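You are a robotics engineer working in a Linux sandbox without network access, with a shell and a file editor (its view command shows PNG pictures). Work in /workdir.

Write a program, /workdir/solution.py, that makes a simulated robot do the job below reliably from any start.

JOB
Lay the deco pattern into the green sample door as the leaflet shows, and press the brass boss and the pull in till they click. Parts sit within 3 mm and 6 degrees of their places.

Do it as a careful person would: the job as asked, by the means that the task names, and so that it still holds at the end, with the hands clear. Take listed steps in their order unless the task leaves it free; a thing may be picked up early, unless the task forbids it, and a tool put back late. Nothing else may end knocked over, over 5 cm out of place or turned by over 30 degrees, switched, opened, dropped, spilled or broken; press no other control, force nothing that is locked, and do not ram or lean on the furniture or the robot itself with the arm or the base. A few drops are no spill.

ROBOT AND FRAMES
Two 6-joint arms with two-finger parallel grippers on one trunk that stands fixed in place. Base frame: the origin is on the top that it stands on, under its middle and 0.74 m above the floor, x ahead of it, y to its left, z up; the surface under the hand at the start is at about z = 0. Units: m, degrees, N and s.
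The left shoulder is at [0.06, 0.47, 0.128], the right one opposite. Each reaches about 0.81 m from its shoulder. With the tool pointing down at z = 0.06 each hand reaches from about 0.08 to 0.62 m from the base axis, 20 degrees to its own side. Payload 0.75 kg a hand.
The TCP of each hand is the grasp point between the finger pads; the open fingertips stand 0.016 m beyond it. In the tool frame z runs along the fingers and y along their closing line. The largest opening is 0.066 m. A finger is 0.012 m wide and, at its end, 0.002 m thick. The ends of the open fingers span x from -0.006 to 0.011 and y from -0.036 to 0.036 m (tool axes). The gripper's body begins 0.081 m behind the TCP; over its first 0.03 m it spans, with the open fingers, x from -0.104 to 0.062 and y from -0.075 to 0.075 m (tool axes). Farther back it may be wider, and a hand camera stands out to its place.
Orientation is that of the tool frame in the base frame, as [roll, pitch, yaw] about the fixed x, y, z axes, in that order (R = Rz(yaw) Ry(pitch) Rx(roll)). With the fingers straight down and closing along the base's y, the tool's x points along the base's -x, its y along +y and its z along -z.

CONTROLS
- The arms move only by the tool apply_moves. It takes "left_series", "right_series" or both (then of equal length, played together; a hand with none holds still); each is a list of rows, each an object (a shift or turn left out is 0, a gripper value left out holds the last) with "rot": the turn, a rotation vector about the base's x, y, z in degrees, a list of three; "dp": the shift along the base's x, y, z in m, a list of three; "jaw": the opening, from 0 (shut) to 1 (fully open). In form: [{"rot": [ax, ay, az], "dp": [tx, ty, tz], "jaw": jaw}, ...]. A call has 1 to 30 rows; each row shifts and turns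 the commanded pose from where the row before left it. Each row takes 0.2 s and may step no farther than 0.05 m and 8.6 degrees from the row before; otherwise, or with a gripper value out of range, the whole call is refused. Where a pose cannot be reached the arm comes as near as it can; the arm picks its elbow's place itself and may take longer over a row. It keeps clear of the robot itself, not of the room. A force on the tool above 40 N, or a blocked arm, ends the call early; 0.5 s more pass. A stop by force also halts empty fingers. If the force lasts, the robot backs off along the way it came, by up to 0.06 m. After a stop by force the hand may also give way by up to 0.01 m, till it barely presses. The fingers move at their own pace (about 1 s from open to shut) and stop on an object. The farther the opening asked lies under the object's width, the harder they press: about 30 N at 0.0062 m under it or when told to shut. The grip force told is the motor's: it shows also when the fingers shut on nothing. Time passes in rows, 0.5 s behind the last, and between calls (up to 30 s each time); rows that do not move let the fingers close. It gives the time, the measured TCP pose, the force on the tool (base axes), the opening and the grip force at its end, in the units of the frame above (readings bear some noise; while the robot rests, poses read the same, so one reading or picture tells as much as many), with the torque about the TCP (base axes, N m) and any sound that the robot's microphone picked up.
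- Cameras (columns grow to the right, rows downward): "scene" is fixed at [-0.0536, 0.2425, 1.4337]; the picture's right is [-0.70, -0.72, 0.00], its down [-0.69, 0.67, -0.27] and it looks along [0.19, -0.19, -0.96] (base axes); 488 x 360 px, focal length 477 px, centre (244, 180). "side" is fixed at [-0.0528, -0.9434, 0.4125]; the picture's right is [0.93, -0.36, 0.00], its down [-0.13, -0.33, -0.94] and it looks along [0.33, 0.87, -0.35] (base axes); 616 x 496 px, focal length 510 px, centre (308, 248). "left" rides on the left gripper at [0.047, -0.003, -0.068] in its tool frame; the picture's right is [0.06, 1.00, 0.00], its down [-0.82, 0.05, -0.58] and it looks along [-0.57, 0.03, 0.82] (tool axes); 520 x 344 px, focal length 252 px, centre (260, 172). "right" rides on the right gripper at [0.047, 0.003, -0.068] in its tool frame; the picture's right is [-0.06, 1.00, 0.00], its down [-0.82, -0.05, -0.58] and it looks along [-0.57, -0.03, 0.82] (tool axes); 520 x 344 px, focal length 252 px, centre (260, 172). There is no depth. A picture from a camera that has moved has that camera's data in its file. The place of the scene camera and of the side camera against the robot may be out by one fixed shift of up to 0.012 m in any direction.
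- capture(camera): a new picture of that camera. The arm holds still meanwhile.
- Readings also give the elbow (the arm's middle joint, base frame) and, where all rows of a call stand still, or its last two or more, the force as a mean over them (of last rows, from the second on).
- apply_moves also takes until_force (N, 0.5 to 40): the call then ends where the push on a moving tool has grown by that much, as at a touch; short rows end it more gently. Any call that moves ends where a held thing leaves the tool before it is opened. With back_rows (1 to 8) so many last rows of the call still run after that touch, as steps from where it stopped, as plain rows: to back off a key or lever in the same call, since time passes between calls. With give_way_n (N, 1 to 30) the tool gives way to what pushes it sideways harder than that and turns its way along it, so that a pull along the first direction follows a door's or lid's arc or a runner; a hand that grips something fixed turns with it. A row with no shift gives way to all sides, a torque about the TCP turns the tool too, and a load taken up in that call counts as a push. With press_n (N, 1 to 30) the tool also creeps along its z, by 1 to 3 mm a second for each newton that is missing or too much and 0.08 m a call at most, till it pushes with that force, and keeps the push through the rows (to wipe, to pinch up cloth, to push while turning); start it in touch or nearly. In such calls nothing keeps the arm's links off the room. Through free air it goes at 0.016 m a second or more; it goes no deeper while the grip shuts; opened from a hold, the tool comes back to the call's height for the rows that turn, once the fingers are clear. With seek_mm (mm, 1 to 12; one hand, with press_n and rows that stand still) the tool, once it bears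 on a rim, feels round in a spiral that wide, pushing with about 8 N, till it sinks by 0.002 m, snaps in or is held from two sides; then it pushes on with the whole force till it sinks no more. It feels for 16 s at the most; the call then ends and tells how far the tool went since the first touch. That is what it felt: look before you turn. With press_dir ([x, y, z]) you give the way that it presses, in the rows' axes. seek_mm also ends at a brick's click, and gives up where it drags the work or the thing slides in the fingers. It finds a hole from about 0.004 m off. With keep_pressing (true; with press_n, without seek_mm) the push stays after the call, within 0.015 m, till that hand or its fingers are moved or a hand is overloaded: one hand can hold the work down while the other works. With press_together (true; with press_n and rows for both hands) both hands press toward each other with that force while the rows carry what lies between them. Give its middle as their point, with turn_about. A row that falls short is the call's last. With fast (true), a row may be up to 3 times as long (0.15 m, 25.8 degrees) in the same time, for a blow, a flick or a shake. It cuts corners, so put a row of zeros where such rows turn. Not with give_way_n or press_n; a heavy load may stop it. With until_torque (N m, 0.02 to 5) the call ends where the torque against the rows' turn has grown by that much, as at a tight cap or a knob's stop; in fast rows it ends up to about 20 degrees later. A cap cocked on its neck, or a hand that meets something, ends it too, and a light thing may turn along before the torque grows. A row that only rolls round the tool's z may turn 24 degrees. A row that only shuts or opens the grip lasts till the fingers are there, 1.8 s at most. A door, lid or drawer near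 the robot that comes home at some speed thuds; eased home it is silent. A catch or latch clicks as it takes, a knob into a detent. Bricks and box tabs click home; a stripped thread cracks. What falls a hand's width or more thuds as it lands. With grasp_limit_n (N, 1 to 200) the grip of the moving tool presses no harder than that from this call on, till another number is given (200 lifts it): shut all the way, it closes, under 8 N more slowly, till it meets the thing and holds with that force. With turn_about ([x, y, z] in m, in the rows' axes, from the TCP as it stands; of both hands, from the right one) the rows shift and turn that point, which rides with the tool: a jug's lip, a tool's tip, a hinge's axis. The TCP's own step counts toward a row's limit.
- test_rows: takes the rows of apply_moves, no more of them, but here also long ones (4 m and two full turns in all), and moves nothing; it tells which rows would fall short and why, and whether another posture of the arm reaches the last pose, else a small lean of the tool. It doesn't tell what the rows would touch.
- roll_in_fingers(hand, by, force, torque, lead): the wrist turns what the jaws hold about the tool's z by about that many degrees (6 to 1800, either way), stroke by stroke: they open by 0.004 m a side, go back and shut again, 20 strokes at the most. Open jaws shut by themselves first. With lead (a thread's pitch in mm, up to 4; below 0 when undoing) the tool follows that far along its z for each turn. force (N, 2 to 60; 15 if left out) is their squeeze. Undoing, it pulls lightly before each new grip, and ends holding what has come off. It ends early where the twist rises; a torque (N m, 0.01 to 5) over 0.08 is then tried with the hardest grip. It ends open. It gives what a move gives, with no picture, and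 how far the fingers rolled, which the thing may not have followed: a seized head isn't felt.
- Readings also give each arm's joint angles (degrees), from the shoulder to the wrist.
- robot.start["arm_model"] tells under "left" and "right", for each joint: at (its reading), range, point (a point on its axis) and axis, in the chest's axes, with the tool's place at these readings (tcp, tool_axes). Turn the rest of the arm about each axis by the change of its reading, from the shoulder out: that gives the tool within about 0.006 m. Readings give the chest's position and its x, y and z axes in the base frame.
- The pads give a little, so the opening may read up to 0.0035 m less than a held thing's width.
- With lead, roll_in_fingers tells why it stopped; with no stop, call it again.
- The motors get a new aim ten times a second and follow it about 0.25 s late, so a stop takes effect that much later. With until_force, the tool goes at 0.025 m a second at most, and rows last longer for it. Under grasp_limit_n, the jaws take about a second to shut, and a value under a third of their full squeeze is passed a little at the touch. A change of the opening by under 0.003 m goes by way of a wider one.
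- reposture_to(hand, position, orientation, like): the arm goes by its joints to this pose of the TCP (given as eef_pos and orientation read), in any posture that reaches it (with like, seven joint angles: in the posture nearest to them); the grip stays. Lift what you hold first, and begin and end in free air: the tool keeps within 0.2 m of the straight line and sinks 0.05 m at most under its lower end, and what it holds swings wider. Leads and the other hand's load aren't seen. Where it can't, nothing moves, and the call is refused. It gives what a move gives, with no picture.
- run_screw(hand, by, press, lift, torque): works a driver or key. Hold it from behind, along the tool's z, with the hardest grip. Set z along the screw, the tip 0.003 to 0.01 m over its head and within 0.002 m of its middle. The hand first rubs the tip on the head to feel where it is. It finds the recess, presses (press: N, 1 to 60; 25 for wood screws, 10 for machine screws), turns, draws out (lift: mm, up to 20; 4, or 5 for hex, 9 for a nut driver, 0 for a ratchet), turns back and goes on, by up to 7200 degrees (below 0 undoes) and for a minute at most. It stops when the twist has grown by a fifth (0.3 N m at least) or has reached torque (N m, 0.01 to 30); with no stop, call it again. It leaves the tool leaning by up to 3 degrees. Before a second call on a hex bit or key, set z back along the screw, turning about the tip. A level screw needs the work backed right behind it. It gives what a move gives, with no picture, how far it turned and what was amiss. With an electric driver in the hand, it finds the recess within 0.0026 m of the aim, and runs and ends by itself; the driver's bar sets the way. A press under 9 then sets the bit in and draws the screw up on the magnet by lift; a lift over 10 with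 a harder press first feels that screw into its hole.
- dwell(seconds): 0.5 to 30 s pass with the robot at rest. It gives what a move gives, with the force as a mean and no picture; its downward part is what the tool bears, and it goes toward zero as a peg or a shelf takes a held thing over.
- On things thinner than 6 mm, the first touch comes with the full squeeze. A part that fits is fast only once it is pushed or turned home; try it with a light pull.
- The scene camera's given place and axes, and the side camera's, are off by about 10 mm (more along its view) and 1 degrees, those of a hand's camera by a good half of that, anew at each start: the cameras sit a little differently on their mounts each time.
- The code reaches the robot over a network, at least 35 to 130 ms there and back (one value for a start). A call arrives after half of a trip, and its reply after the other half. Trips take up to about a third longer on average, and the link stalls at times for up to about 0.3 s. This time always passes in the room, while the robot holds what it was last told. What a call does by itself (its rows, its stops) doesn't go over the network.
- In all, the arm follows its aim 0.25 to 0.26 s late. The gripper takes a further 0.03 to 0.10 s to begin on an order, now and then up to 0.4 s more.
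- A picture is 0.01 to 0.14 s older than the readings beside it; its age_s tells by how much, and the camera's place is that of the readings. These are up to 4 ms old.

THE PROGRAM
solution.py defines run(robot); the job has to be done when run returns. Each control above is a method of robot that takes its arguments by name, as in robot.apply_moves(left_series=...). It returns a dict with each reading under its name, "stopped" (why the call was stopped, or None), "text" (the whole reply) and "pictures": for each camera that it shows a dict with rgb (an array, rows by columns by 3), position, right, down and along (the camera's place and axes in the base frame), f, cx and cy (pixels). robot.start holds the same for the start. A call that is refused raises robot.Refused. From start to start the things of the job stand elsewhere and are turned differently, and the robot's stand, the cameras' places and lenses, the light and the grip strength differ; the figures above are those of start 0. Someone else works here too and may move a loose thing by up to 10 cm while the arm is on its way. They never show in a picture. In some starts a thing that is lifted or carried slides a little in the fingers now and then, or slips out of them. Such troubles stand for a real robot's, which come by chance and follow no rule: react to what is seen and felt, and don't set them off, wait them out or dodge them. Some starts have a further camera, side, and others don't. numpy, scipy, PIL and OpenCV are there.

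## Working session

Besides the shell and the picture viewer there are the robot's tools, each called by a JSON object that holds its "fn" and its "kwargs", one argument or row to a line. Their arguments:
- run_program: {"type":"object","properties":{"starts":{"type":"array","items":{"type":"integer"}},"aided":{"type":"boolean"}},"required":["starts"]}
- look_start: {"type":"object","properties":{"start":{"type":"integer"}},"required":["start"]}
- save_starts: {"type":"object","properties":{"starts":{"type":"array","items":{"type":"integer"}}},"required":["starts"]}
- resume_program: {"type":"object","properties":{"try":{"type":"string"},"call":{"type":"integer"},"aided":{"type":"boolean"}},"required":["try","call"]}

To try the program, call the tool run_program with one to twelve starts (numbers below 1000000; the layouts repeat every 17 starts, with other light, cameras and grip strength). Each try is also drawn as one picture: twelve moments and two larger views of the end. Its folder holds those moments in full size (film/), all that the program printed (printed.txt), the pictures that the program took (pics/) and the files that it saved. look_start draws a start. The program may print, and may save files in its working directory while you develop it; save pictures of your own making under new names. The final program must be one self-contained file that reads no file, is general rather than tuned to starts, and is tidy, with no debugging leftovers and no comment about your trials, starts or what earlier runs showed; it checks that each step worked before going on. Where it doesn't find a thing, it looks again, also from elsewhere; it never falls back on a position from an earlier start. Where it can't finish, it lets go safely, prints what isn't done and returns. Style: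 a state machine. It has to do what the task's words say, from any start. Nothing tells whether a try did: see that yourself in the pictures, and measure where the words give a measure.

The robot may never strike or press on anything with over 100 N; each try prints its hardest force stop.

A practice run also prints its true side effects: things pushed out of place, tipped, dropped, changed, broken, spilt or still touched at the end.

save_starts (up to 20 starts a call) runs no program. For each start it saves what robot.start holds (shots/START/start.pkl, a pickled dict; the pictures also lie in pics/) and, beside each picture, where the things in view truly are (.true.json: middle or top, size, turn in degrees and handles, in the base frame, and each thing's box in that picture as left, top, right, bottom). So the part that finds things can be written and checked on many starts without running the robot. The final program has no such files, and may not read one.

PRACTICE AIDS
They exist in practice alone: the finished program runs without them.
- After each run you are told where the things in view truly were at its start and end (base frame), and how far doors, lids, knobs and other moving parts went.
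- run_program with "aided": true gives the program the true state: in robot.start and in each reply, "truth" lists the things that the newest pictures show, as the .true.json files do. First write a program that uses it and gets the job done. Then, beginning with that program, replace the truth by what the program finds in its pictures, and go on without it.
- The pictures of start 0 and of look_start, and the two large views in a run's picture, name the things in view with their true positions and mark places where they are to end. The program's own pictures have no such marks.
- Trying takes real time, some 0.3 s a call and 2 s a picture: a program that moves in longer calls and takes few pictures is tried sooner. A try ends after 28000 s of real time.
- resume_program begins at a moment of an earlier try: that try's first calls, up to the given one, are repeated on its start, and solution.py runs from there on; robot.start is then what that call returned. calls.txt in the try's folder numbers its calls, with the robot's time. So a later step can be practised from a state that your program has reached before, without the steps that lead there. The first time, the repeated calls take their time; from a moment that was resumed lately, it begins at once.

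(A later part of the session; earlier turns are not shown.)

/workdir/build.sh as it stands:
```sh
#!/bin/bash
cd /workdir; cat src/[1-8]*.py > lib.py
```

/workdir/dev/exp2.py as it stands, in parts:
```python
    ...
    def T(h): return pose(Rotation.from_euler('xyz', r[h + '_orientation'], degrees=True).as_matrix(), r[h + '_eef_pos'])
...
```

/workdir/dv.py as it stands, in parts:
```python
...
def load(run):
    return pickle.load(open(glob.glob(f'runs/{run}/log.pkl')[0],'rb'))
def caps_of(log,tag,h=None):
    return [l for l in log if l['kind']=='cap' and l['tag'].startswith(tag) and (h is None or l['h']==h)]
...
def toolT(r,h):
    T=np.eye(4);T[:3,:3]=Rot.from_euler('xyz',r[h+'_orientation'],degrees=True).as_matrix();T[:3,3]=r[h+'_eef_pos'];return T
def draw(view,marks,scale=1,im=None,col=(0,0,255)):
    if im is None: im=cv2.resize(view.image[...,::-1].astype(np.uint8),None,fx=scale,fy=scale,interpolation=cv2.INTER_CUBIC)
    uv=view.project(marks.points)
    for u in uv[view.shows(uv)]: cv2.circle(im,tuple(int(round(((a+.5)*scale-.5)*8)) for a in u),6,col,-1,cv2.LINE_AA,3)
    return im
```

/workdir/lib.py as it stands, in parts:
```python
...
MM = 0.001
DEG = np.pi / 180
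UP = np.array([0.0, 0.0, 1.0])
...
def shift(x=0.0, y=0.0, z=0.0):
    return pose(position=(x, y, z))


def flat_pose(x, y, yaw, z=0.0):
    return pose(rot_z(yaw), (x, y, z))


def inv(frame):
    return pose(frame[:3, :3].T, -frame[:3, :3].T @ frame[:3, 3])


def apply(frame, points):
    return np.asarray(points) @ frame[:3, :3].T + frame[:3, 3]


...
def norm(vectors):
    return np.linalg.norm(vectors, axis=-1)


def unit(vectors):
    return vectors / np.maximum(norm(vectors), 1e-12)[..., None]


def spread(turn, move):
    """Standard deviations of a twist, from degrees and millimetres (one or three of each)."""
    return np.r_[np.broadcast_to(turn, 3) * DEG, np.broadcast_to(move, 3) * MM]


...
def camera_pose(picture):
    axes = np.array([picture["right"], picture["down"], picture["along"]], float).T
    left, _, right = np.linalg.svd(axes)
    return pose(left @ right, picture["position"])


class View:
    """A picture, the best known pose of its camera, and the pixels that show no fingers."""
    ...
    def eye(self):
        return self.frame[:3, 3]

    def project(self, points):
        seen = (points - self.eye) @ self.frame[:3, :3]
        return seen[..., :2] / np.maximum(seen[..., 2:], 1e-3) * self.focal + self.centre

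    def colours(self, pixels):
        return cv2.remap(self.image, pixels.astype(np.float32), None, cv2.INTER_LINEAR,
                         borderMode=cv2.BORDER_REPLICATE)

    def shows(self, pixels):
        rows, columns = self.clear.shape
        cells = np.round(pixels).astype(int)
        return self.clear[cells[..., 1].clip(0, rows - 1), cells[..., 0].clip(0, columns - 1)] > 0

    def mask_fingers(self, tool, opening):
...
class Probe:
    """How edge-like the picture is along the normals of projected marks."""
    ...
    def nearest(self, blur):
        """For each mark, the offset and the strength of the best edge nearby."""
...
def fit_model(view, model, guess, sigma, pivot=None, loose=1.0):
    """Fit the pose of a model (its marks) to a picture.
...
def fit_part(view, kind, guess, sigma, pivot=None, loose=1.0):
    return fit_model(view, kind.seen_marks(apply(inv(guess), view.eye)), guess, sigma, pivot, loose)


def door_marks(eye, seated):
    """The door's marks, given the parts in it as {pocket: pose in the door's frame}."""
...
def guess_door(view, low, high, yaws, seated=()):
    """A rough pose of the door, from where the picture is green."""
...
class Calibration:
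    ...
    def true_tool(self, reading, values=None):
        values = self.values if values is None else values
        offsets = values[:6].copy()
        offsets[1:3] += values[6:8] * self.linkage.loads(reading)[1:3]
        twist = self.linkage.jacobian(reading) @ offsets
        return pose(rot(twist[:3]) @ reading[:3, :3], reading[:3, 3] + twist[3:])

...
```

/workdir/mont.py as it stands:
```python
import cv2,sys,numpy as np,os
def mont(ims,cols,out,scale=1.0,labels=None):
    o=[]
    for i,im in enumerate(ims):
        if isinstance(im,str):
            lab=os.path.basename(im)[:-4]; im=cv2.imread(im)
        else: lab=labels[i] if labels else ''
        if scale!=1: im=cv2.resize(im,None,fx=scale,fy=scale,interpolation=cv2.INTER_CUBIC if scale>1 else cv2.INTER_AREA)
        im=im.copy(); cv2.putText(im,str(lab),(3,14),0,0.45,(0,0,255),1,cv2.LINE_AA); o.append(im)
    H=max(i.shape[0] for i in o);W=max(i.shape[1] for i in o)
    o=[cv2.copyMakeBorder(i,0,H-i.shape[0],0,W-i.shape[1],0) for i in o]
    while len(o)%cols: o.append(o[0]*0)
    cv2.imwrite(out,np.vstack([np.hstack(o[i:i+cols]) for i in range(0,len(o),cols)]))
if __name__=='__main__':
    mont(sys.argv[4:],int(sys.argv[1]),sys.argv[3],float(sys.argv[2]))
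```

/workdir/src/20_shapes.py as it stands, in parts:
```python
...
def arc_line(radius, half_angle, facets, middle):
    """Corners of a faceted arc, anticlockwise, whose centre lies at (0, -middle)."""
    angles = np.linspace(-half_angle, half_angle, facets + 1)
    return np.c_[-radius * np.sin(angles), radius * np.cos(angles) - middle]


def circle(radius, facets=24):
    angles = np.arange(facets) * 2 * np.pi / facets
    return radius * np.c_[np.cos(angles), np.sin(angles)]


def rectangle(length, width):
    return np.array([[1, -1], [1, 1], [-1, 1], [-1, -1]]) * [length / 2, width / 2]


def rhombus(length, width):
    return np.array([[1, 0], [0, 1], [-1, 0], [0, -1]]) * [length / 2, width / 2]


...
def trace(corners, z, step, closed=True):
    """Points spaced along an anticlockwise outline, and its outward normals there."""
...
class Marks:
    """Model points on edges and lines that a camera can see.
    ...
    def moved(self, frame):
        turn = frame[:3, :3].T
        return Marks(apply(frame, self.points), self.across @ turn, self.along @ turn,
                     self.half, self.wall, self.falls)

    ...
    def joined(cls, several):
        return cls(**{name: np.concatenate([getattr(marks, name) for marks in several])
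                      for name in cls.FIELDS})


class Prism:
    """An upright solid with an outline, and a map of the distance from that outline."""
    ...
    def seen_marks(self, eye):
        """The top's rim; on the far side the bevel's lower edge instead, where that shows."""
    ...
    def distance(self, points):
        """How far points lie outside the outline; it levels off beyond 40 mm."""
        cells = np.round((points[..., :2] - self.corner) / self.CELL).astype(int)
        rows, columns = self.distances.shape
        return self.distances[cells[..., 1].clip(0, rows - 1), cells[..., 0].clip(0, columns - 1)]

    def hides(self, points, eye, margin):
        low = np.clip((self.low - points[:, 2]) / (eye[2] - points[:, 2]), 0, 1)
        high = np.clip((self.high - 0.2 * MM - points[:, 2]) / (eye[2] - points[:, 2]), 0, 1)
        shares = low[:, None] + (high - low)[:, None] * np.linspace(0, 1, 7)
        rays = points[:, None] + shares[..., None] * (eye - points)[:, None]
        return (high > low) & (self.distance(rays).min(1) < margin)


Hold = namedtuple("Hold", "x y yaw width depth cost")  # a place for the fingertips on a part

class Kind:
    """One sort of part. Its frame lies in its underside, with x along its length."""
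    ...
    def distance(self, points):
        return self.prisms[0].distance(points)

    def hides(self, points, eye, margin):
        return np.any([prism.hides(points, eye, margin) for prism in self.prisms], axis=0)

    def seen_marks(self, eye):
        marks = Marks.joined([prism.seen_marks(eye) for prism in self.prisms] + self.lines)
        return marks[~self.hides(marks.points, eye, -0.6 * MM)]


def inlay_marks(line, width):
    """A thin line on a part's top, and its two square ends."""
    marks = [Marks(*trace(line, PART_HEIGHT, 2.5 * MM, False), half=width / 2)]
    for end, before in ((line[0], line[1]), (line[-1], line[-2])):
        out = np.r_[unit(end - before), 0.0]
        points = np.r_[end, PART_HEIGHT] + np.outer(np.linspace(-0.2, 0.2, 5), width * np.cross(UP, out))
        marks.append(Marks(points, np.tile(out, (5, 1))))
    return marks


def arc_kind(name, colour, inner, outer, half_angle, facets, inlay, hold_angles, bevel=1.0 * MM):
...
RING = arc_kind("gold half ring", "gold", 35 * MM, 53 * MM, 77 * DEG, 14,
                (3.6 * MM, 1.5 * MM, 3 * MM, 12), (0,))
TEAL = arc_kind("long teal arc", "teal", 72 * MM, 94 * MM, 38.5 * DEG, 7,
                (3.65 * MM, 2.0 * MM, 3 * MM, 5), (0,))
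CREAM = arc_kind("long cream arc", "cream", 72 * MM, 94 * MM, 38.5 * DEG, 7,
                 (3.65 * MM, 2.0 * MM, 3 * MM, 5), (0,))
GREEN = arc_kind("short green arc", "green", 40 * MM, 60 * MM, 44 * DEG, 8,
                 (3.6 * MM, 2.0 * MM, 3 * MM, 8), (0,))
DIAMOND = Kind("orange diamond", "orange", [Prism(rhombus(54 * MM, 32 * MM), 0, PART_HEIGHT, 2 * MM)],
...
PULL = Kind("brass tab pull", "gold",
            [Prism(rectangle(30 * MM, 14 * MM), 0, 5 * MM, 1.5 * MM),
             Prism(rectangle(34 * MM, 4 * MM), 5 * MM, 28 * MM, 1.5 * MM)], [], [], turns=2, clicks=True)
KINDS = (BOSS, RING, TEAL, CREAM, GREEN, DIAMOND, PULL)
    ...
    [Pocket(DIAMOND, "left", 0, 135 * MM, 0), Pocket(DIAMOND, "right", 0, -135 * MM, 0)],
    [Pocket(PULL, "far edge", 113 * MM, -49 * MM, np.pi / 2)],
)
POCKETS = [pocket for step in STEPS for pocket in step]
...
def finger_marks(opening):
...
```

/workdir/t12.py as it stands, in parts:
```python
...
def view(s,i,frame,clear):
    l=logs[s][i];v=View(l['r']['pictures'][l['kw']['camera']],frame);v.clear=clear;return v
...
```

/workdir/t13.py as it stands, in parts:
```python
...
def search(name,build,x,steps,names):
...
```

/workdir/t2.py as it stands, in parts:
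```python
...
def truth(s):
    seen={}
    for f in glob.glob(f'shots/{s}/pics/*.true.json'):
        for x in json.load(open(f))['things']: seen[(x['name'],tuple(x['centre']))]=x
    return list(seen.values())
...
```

View /workdir/v/a.png

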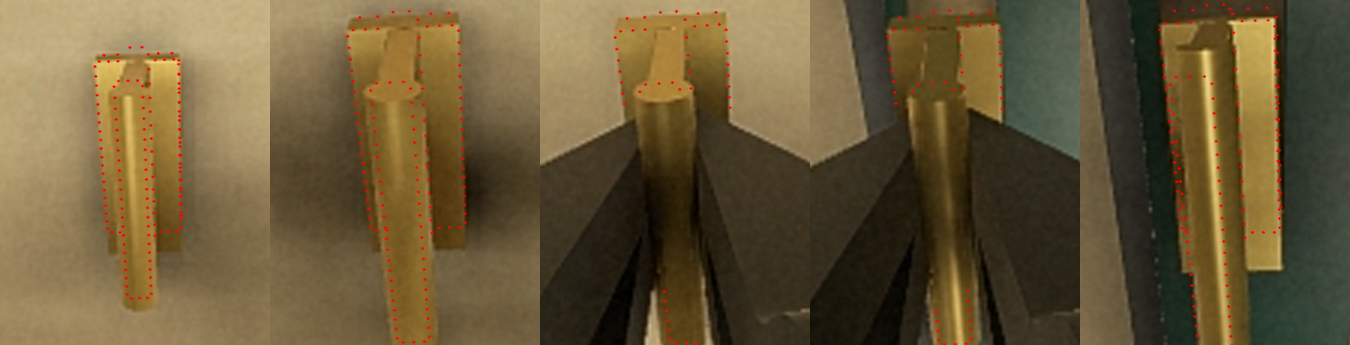

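```bash
cd /workdir && cat > t15.py <<'E'
from t12 import *
acc={}
for s,i,fr,cl,D,seated in doors:
    v=view(s,i,fr,cl);eye=apply(inv(D),v.eye);l=logs[s][i]
    if not l['tag'].startswith(('hover','left')):continue
    for p in POCKETS:
        if p.name in seated or norm(p.seat[:2,3]-eye[:2])>.15:continue
        m0=p.seen_marks(eye);m=m0.moved(D);ok=v.shows(v.project(m.points))
        if ok.sum()<5:continue
        pr=Probe(v,m[ok],12);o,st=pr.nearest(9);sc=((v.project(m.points[ok]+1e-4*m.across[ok])-pr.pixels)*pr.normals).sum(1)/0.1
        a=m0.across[ok]@p.seat[:3,:3];q=apply(inv(p.seat),m0.points[ok])
        for aa,qq,mm,ss in zip(a,q,o/sc,st):
            if ss<.3:continue
            if hasattr(p.kind,'middle'):
                r=unit(qq[:2]+[0,p.kind.middle])@aa[:2];g='out' if r>.7 else 'in' if r<-.7 else 'end'
            elif p.kind is PULL: g='end%+d'%np.sign(aa[0]) if abs(aa[0])>.7 else 'side%+d'%np.sign(aa[1])
            else:g=''
            acc.setdefault((p.kind.name[-9:],g,'rim' if qq[2]>.002 else 'floor'),[]).append(mm)
for k in sorted(acc):print(k,len(acc[k]),np.percentile(acc[k],[25,50,75]))
E
python t15.py; cat fitdoor.py | head -40
```

```text
(' tab pull', 'end+1', 'floor') 9 [-1.11 -1.06 -0.94]
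(' tab pull', 'end-1', 'rim') 18 [3.76 5.06 5.14]
(' tab pull', 'side+1', 'floor') 4 [-0.52 -0.34 -0.12]
(' tab pull', 'side+1', 'rim') 22 [-0.47 -0.4  -0.35]
(' tab pull', 'side-1', 'floor') 37 [0.31 0.4  0.51]
(' teal arc', 'end', 'floor') 53 [-0.04  0.01  0.27]
(' teal arc', 'end', 'rim') 81 [-0.06  0.1   0.25]
(' teal arc', 'in', 'floor') 40 [-0.55 -0.43 -0.31]
(' teal arc', 'in', 'rim') 164 [-0.05  0.02  0.13]
(' teal arc', 'out', 'floor') 187 [-0.11 -0.01  0.05]
(' teal arc', 'out', 'rim') 32 [-0.14 -0.04  0.17]
('cream arc', 'end', 'floor') 124 [-0.07  0.01  0.09]
('cream arc', 'end', 'rim') 99 [-0.19 -0.01  0.06]
('cream arc', 'in', 'floor') 205 [-0.19 -0.08  0.  ]
('cream arc', 'in', 'rim') 367 [-0.07  0.01  0.08]
('cream arc', 'out', 'floor') 361 [-0.06  0.01  0.09]
('cream arc', 'out', 'rim') 251 [-0.08 -0.01  0.06]
('e diamond', '', 'floor') 200 [-0.15 -0.    0.1 ]
('e diamond', '', 'rim') 171 [-0.24 -0.05  0.06]
('green arc', 'end', 'floor') 75 [-0.19 -0.02  0.05]
('green arc', 'in', 'floor') 89 [-0.05  0.02  0.26]
('green arc', 'out', 'floor') 25 [-0.58 -0.44 -0.05]
('green arc', 'out', 'rim') 220 [-0.03  0.01  0.06]
('half ring', 'end', 'floor') 21 [-0.06 -0.01  0.01]
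('half ring', 'end', 'rim') 52 [-0.53 -0.    0.21]
('half ring', 'in', 'floor') 45 [-0.07  0.    0.1 ]
('half ring', 'in', 'rim') 221 [-0.04  0.03  0.11]
('half ring', 'out', 'floor') 333 [-0.04  0.03  0.1 ]
('half ring', 'out', 'rim') 31 [-0.19 -0.1   0.04]
('rass boss', '', 'floor') 152 [-0.19 -0.07 -0.02]
('rass boss', '', 'rim') 117 [-0.23 -0.09  0.01]
from dv import *
from scipy.optimize import least_squares
from scipy.ndimage import map_coordinates, gaussian_filter1d
L=pickle.load(open('runs/003_start0/log.pkl','rb'))
caps=[l[2] for l in L if l[0]=='cap' and l[1]=='right'][3:22]
names='rb r0 r1 ra l0 l1 la cx cy c0 c1 ca dy dl dw px py pl pw depth'.split()
g0=np.array([17.5,34.5,53.5,78,70.5,93.5,39,113,154,37.5,58.5,45.5,133,28,16.5,112,-50,17.5,8,5.])
def arc(c,mid,r0,r1,half,n=24):
    a=np.radians(mid+np.linspace(-half,half,n+1)); u=np.c_[np.cos(a),np.sin(a)]
    ends=np.linspace(0,1,6)[1:-1,None]
    o=u*r1;i=u[::-1]*r0
    return np.vstack([o,o[-1]+(i[0]-o[-1])*ends,i,i[-1]+(o[0]-i[-1])*ends])+c
def sub(P,n):
    return np.vstack([P[i]+(P[(i+1)%len(P)]-P[i])*np.linspace(0,1,n+1)[:-1,None] for i in range(len(P))])
def polys(g):
    d=dict(zip(names,g));o=[]
    a=np.radians(np.arange(0,360,12.));o.append(np.c_[np.cos(a),np.sin(a)]*d['rb'])
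    for m in(90,-90):o.append(arc([0,0],m,d['r0'],d['r1'],d['ra'],40))
    for m in(0,180,90,-90):o.append(arc([0,0],m,d['l0'],d['l1'],d['la'],40))
    for sx in(1,-1):
        for sy in(1,-1):o.append(arc([sx*d['cx'],sy*d['cy']],np.degrees(np.arctan2(-sy,-sx)),d['c0'],d['c1'],d['ca']))
    for sy in(1,-1):o.append(sub(np.array([[d['dl'],0],[0,d['dw']],[-d['dl'],0],[0,-d['dw']]]),8)+[0,sy*d['dy']])
    o.append(sub(np.array([[d['pw'],-d['pl']],[d['pw'],d['pl']],[-d['pw'],d['pl']],[-d['pw'],-d['pl']]]),6)+[d['px'],d['py']])
    o.append(sub(np.array([[125,-170],[125,170],[-125,170],[-125,-170.]]),60)[::-1])
    return o
def samples(g):
    P=[];N=[];I=[]
    for k,p in enumerate(polys(g)):
        q=np.roll(p,-1,0);t=q-p;t/=np.linalg.norm(t,axis=1)[:,None]
        P.append((p+q)/2);N.append(np.c_[t[:,1],-t[:,0]]);I+= [k]*len(p)
    return np.vstack(P)/1000,np.vstack(N),np.array(I)
def pts(g,T):
    P,N,I=samples(g)
    wall=((T[:2,3]-P)*N).sum(1)<0
    z=np.where(wall&(I<14),0.021-g[-1]/1000,0.021)
    ok=~(wall&(I==14))
    return np.c_[P,z],np.c_[N,0*z],I,ok,wall
def upd(T,x):
    T=T.copy();T[:3,:3]=Rot.from_rotvec(x[:3]).as_matrix()@T[:3,:3];T[:3,3]+=x[3:6];return T
def match(pic,T,g,W):
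```

```bash
cd /workdir && python - <<'E'
s=open('/workdir/src/20_shapes.py').read()
s=s.replace('''Hold = namedtuple''','''class Bar(Prism):
    """A round bar that lies along x."""

    def __init__(self, length, radius, top):
        super().__init__(rectangle(length, 2 * radius), top - 1.3 * radius, top, 2 * MM)
        self.length, self.radius = length, radius

    def seen_marks(self, eye):
        axis = (self.high - self.radius) * UP
        toward = np.arctan2(eye[2] - axis[2], eye[1])
        marks = []
        for side in (1, -1):
            angles = toward + side * np.array([88, 50, 15]) * DEG
            out = np.c_[0 * angles, np.cos(angles), np.sin(angles)]
            flank = np.outer(np.linspace(-0.46, 0.46, 20), [self.length, 0, 0])
            marks.append(Marks(axis + self.radius * out[0] + flank, np.tile(out[0], (20, 1)),
                               np.tile([1.0, 0, 0], (20, 1))))
            for end in (0.5, -0.5):
                marks.append(Marks(axis + self.radius * out + [end * self.length, 0, 0],
                                   np.tile([np.sign(end), 0, 0], (3, 1)), np.cross([1, 0, 0], out)))
        return Marks.joined(marks)


Hold = namedtuple''')
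s=s.replace('''        return np.any([prism.hides(points, eye, margin) for prism in self.prisms], axis=0)
''','''        return np.any([prism.hides(points, eye, margin) for prism in self.prisms], axis=0)
''')
s=s.replace('''        marks = Marks.joined([prism.seen_marks(eye) for prism in self.prisms] + self.lines)
        return marks[~self.hides(marks.points, eye, -0.6 * MM)]
''','''        marks = list(self.lines)
        for prism in self.prisms:
            own = prism.seen_marks(eye)
            hidden = [other.hides(own.points, eye, -0.6 * MM) for other in self.prisms
                      if other is not prism or not isinstance(prism, Bar)]
            marks.append(own[~np.any(hidden, axis=0)])
        return Marks.joined(marks)
''')
s=s.replace('''            [Prism(rectangle(30 * MM, 14 * MM), 0, 5 * MM, 1.5 * MM),
             Prism(rectangle(34 * MM, 4 * MM), 5 * MM, 28 * MM, 1.5 * MM)], []''','''            [Prism(rectangle(34 * MM, 14 * MM), 0, 4 * MM, 1.5 * MM),
             Prism(rectangle(34 * MM, 4 * MM), 4 * MM, 24 * MM, 2 * MM),
             Bar(34 * MM, 2.8 * MM, 29 * MM)], []''')
s=s.replace("113 * MM, -49 * MM","113.4 * MM, -52 * MM").replace("3 * MM, 12)","3 * MM, 13)").replace("3 * MM, 5)","3 * MM, 7)").replace("3 * MM, 8)","3 * MM, 7)")
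open('/workdir/src/20_shapes.py','w').write(s)
E
./build.sh; cat > t14.py <<'E'
from t13 import *
def mk(inner,outer,A,n,m):
  def arc(x):
    mid=(inner+outer)/2*MM
    k=arc_kind('','',(inner-x[0])*MM,(outer+x[0])*MM,A*DEG+x[6]*MM/mid,n,(3.6*MM,1.5*MM,3*MM,m),(),x[1]*MM)
    k.lines=[q.moved(shift(z=x[5]*MM)) for r in(mid+(x[3]-x[2])*MM,mid+(x[3]+x[2])*MM) for q in inlay_marks(arc_line(r,A*DEG-x[4]*MM/r,m,mid),1.5*MM)];return k
  return arc
for nm,a,names in(('ring',(35,53,77,14,13),[RING.name]),('long',(72,94,38.5,7,7),[TEAL.name,CREAM.name]),('green',(40,60,44,8,7),[GREEN.name])):
    x,sc=search(nm,mk(*a),[.2,1.2,3.55,.15,3,.1,0],[.1,.2,.05,.1,.15,.15,.2],names)
pull=lambda x:Kind('','',[Prism(rectangle(x[0]*MM,x[1]*MM),0,x[2]*MM,1.5*MM),Prism(rectangle(x[3]*MM,x[4]*MM),x[2]*MM,24*MM,2*MM),Bar(x[5]*MM,x[6]*MM,x[7]*MM)],[],[])
for j,o in enumerate(out):
    if o[3]==PULL.name:
        f=fit_part(view(o[0],o[1],o[4],o[5]),PULL,o[6],spread([.5,.5,2],[3,2,3]));out[j]=o[:6]+(f.frame,)
x,sc=search('pull',pull,[34,14,4,34,4,34,2.8,29],[.5,.2,.4,1,.3,.5,.1,.4],[PULL.name]);K=pull(x)
ims=[]
for s,i,tag,n,fr,cl,F in out:
    if n==PULL.name and tag.startswith(('find','near','down','lifted','hover','left')):
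        v=view(s,i,fr,cl);F=fit_part(v,K,F,spread([.5,.5,2],[2,2,2])).frame;c=v.project(apply(F,[0,0,.014])).astype(int);c[1]=max(c[1],55)
        ims.append(draw(v,K.seen_marks(apply(inv(F),v.eye)).moved(F),3)[(c[1]-55)*3:(c[1]+70)*3,(c[0]-35)*3:(c[0]+35)*3])
mont(ims[:6],6,'v/a.png')
E
time python t14.py | sed 's/np.float[0-9]*//g'
```

```text
ring 18 0.8
   [0.2  1.4  3.5  0.05 3.   0.1  0.  ] 0.82
   [0.2  1.4  3.5  0.05 3.   0.1  0.  ] 0.82
long 18 0.682
   [0.2  0.6  3.55 0.05 2.85 0.4  0.  ] 0.724
   [0.2  0.6  3.55 0.05 2.7  0.4  0.2 ] 0.725
green 20 0.7
   [0.3  1.   3.55 0.05 3.3  0.55 0.6 ] 0.76
   [0.3  1.   3.55 0.05 3.15 0.55 0.6 ] 0.763
pull 6 0.683
   [34.  14.2  4.  34.   4.3 34.   2.9 29. ] 0.702
   [34.  14.2  3.6 34.   4.3 34.   2.9 29. ] 0.704
real	0m29.719s
user	0m29.323s
sys	0m0.367s
```

View /workdir/v/a.png

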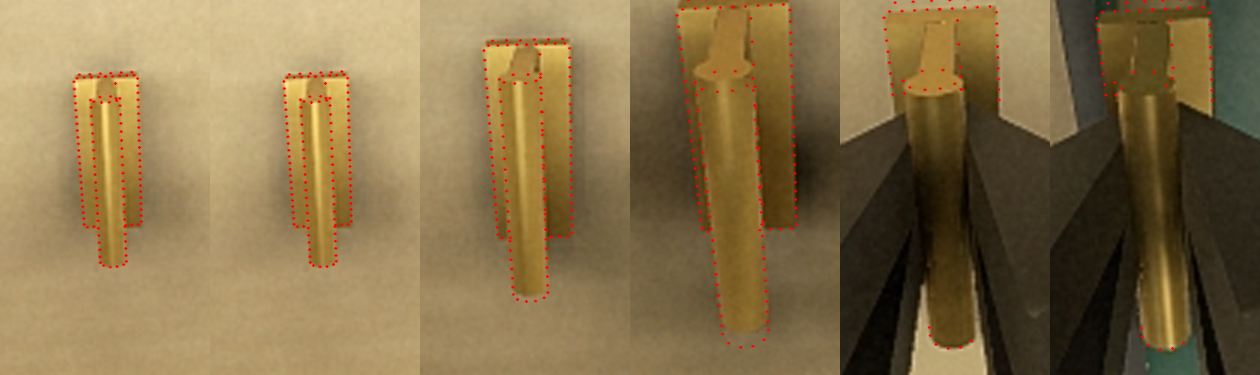

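```bash
cd /workdir && python - <<'E'
s=open('/workdir/src/20_shapes.py').read()
i=s.index('def inlay_marks');j=s.index('KINDS = ')
s=s[:i]+'''def inlay_marks(line):
    """A thin line on a part's top, and its two square ends."""
    marks = [Marks(*trace(line, INLAY_HEIGHT, 2.5 * MM, False), half=0.75 * MM)]
    for end, before in ((line[0], line[1]), (line[-1], line[-2])):
        out = np.r_[unit(end - before), 0.0]
        row = np.outer(np.linspace(-0.3, 0.3, 5) * MM, np.cross(UP, out))
        marks.append(Marks(np.r_[end, INLAY_HEIGHT] + row, np.tile(out, (5, 1))))
    return marks


def arc_kind(name, colour, inner, outer, half_angle, facets, inlay_facets):
    middle = (inner + outer) / 2
    outline = np.vstack([arc_line(outer, half_angle, facets, middle),
                         arc_line(inner, half_angle, facets, middle)[::-1]])
    inlays = []
    for radius in (middle - 3.5 * MM, middle + 3.6 * MM):
        inlays += inlay_marks(arc_line(radius, half_angle - 3 * MM / radius, inlay_facets, middle))
    kind = Kind(name, colour, [Prism(outline, 0, PART_HEIGHT, 2.5 * MM, 0.9 * MM)], inlays, [])
    kind.middle = middle
    return kind


PART_HEIGHT = 17 * MM
INLAY_HEIGHT = 17.25 * MM
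RING = arc_kind("gold half ring", "gold", 35 * MM, 53 * MM, 77 * DEG, 14, 13)
TEAL = arc_kind("long teal arc", "teal", 72 * MM, 94 * MM, 38.5 * DEG, 7, 7)
CREAM = arc_kind("long cream arc", "cream", 72 * MM, 94 * MM, 38.5 * DEG, 7, 7)
GREEN = arc_kind("short green arc", "green", 40 * MM, 60 * MM, 44 * DEG, 8, 7)
DIAMOND = Kind("orange diamond", "orange",
               [Prism(rhombus(54.4 * MM, 32.2 * MM), 0, PART_HEIGHT, 2 * MM)],
               [Marks(*trace(rhombus(23.6 * MM, 14.1 * MM), INLAY_HEIGHT, 1.5 * MM))], [], turns=2)
BOSS = Kind("round brass boss", "gold",
            [Prism(circle(16.5 * MM, 48), 0, 17 * MM, 2 * MM, 0.6 * MM),
             Prism(circle(11.4 * MM), 17 * MM, 19.6 * MM, 2 * MM, 0.8 * MM),
             Prism(circle(6.5 * MM, 16), 19.6 * MM, 22 * MM, 2 * MM, 0.6 * MM)],
            [], [], turns=0, clicks=True)
PULL = Kind("brass tab pull", "gold",
            [Prism(rectangle(34 * MM, 14 * MM), 0, 3.8 * MM, 1.5 * MM),
             Prism(rectangle(34 * MM, 4.2 * MM), 3.8 * MM, 24 * MM, 2 * MM),
             Bar(33.5 * MM, 2.9 * MM, 29 * MM)], [], [], turns=2, clicks=True)
'''+s[j:]
open('/workdir/src/20_shapes.py','w').write(s)
E
./build.sh; cat > t16.py <<'E'
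import os;os.environ['OMP_NUM_THREADS']='1'
from dv import *
from lib import *
from t2 import truth
NAME={k.name:k for k in KINDS}
def true_frame(t):
    k=NAME[t['name']];yaw=t['yaw']*DEG+(np.pi/2 if k is DIAMOND else 0)
    return flat_pose(*t['centre'][:2],yaw)@shift(*-(k.outline.max(0)+k.outline.min(0))/2)
def door_of(s):
    for t in truth(s):
        if t['name']=='sample door': return flat_pose(*t['centre'][:2],0)
    return flat_pose(*{1:(0.3,0.01),11:(0.25,0.06)}[s],0)
def mount(st,h):
    pic=st['pictures'][h];M=inv(toolT(st,h))@camera_pose(pic)
    return M,inv(fit_model(View(pic,M),finger_marks(0.066),np.eye(4),spread(0.6,[5,4,7]),pivot=shift(*M[:3,3])).frame)@M
if __name__=='__main__':
  views=[]
  cals=pickle.load(open('cals.pkl','rb'))
  for s in range(17):
    st=pickle.load(open(f'shots/{s}/start.pkl','rb'));D=door_of(s)
    for h in('left','right','scene'):
        if h=='scene': v=View(st['pictures'][h],camera_pose(st['pictures'][h]))
        else: T=toolT(st,h);v=View(st['pictures'][h],T@mount(st,h)[1]);v.mask_fingers(T,.066)
        G,sc=guess_door(v,D[:2,3]-.06,D[:2,3]+.06,np.arange(-8,9,2)*DEG)
        if sc<.02:continue
        if h=='scene': f=fit_model(v,door_marks(apply(inv(G),v.eye),{}),G,spread([.7,.7,2],[6,6,15]))
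        else: f=fit_model(v,door_marks(apply(inv(G),v.eye),{}),G,spread([2.5,2.5,2],[8,8,12]))
        if f.quality>.7 and f.count>200: v.frame=D@inv(f.frame)@v.frame;views.append((s,h,v))
  for s in(1,4,6,11):
    st,log=load(f'005_start{s}')
    for l in caps_of(log,'survey')+caps_of(log,'part')[::2]:
        h=l['h'];C,W=cals[(s,h)];pic=l['r']['pictures'][h];M0=inv(toolT(st,h))@camera_pose(st['pictures'][h]);T=W@C.true_tool(camera_pose(pic)@inv(M0));v=View(pic,T@C.mount());v.mask_fingers(T,0.066);views.append((s,l['tag'][:4],v))
  for s,h,v in views: v.image=v.image.astype(np.uint8)
  pickle.dump(views,open('/tmp/far.pkl','wb'));print(len(views))
  img=np.full((700,1400,3),255,np.uint8);COL=dict(zip(KINDS,[(0,0,0),(0,160,220),(160,90,0),(200,0,200),(0,200,0),(0,0,255),(130,130,130)]));stats={}
  for s,h,v in views:
    v.image=v.image.astype(np.float32)
    for t in truth(s):
        if t['name'] not in NAME:continue
        k=NAME[t['name']];G=true_frame(t);c=shift(*(k.outline.max(0)+k.outline.min(0))/2)
        if not v.shows(v.project(apply(G,np.insert(k.outline,2,.017,1)))).all():continue
        f=max([fit_part(v,k,G@c@flat_pose(0,0,a)@inv(c),spread([.1,.1,2],[4,4,1])) for a in(0,np.pi)],key=lambda f:f.quality)
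        if f.quality<.55:continue
        P=np.dstack(np.meshgrid(*[np.arange(-.09,.09,.002)]*2,[.017]))[...,:3].reshape(-1,3);d=k.distance(P)
        uv=v.project(apply(f.frame,P));col=np.log(v.colours(uv[None])[0]+8);ok=v.shows(uv)
        a=np.median(col[ok&(d<-.002)],0)-np.median(col[ok&(d>.015)&(d<.035)],0)
        x,y,z=a[0]-a[1],a[1]-a[2],a[1];stats.setdefault(k.name,[]).append((x,y,z,f.quality,h=='scene'))
        cv2.circle(img,(int(400+x*330),int(350-y*330)),2 if h=='scene' else 3,COL[k],1 if h=='scene' else -1);cv2.circle(img,(int(1000+y*330),int(250-z*330)),2 if h=='scene' else 3,COL[k],1 if h=='scene' else -1)
  for p,q in(((400,0),(400,700)),((0,350),(700,350)),((1000,0),(1000,700)),((750,250),(1400,250))):cv2.line(img,p,q,(190,190,190))
  cv2.imwrite('v/a.png',cv2.resize(img,None,fx=.8,fy=.8,interpolation=cv2.INTER_AREA))
  np.set_printoptions(suppress=True,precision=2)
  for n,a in stats.items():a=np.array(a);print(n,len(a),*np.percentile(a[:,:4],[3,50,97],axis=0).T)
E
time python t16.py
```

```text
Traceback (most recent call last):
  File "/workdir/t16.py", line 20, in <module>
    st=pickle.load(open(f'shots/{s}/start.pkl','rb'));D=door_of(s)
                                                        ~~~~~~~^^^
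  File "/workdir/t16.py", line 12, in door_of
    return flat_pose(*{1:(0.3,0.01),11:(0.25,0.06)}[s],0)
                      ~~~~~~~~~~~~~~~~~~~~~~~~~~~~~^^^
KeyError: 15

real	0m9.109s
user	0m8.916s
sys	0m0.104s
```

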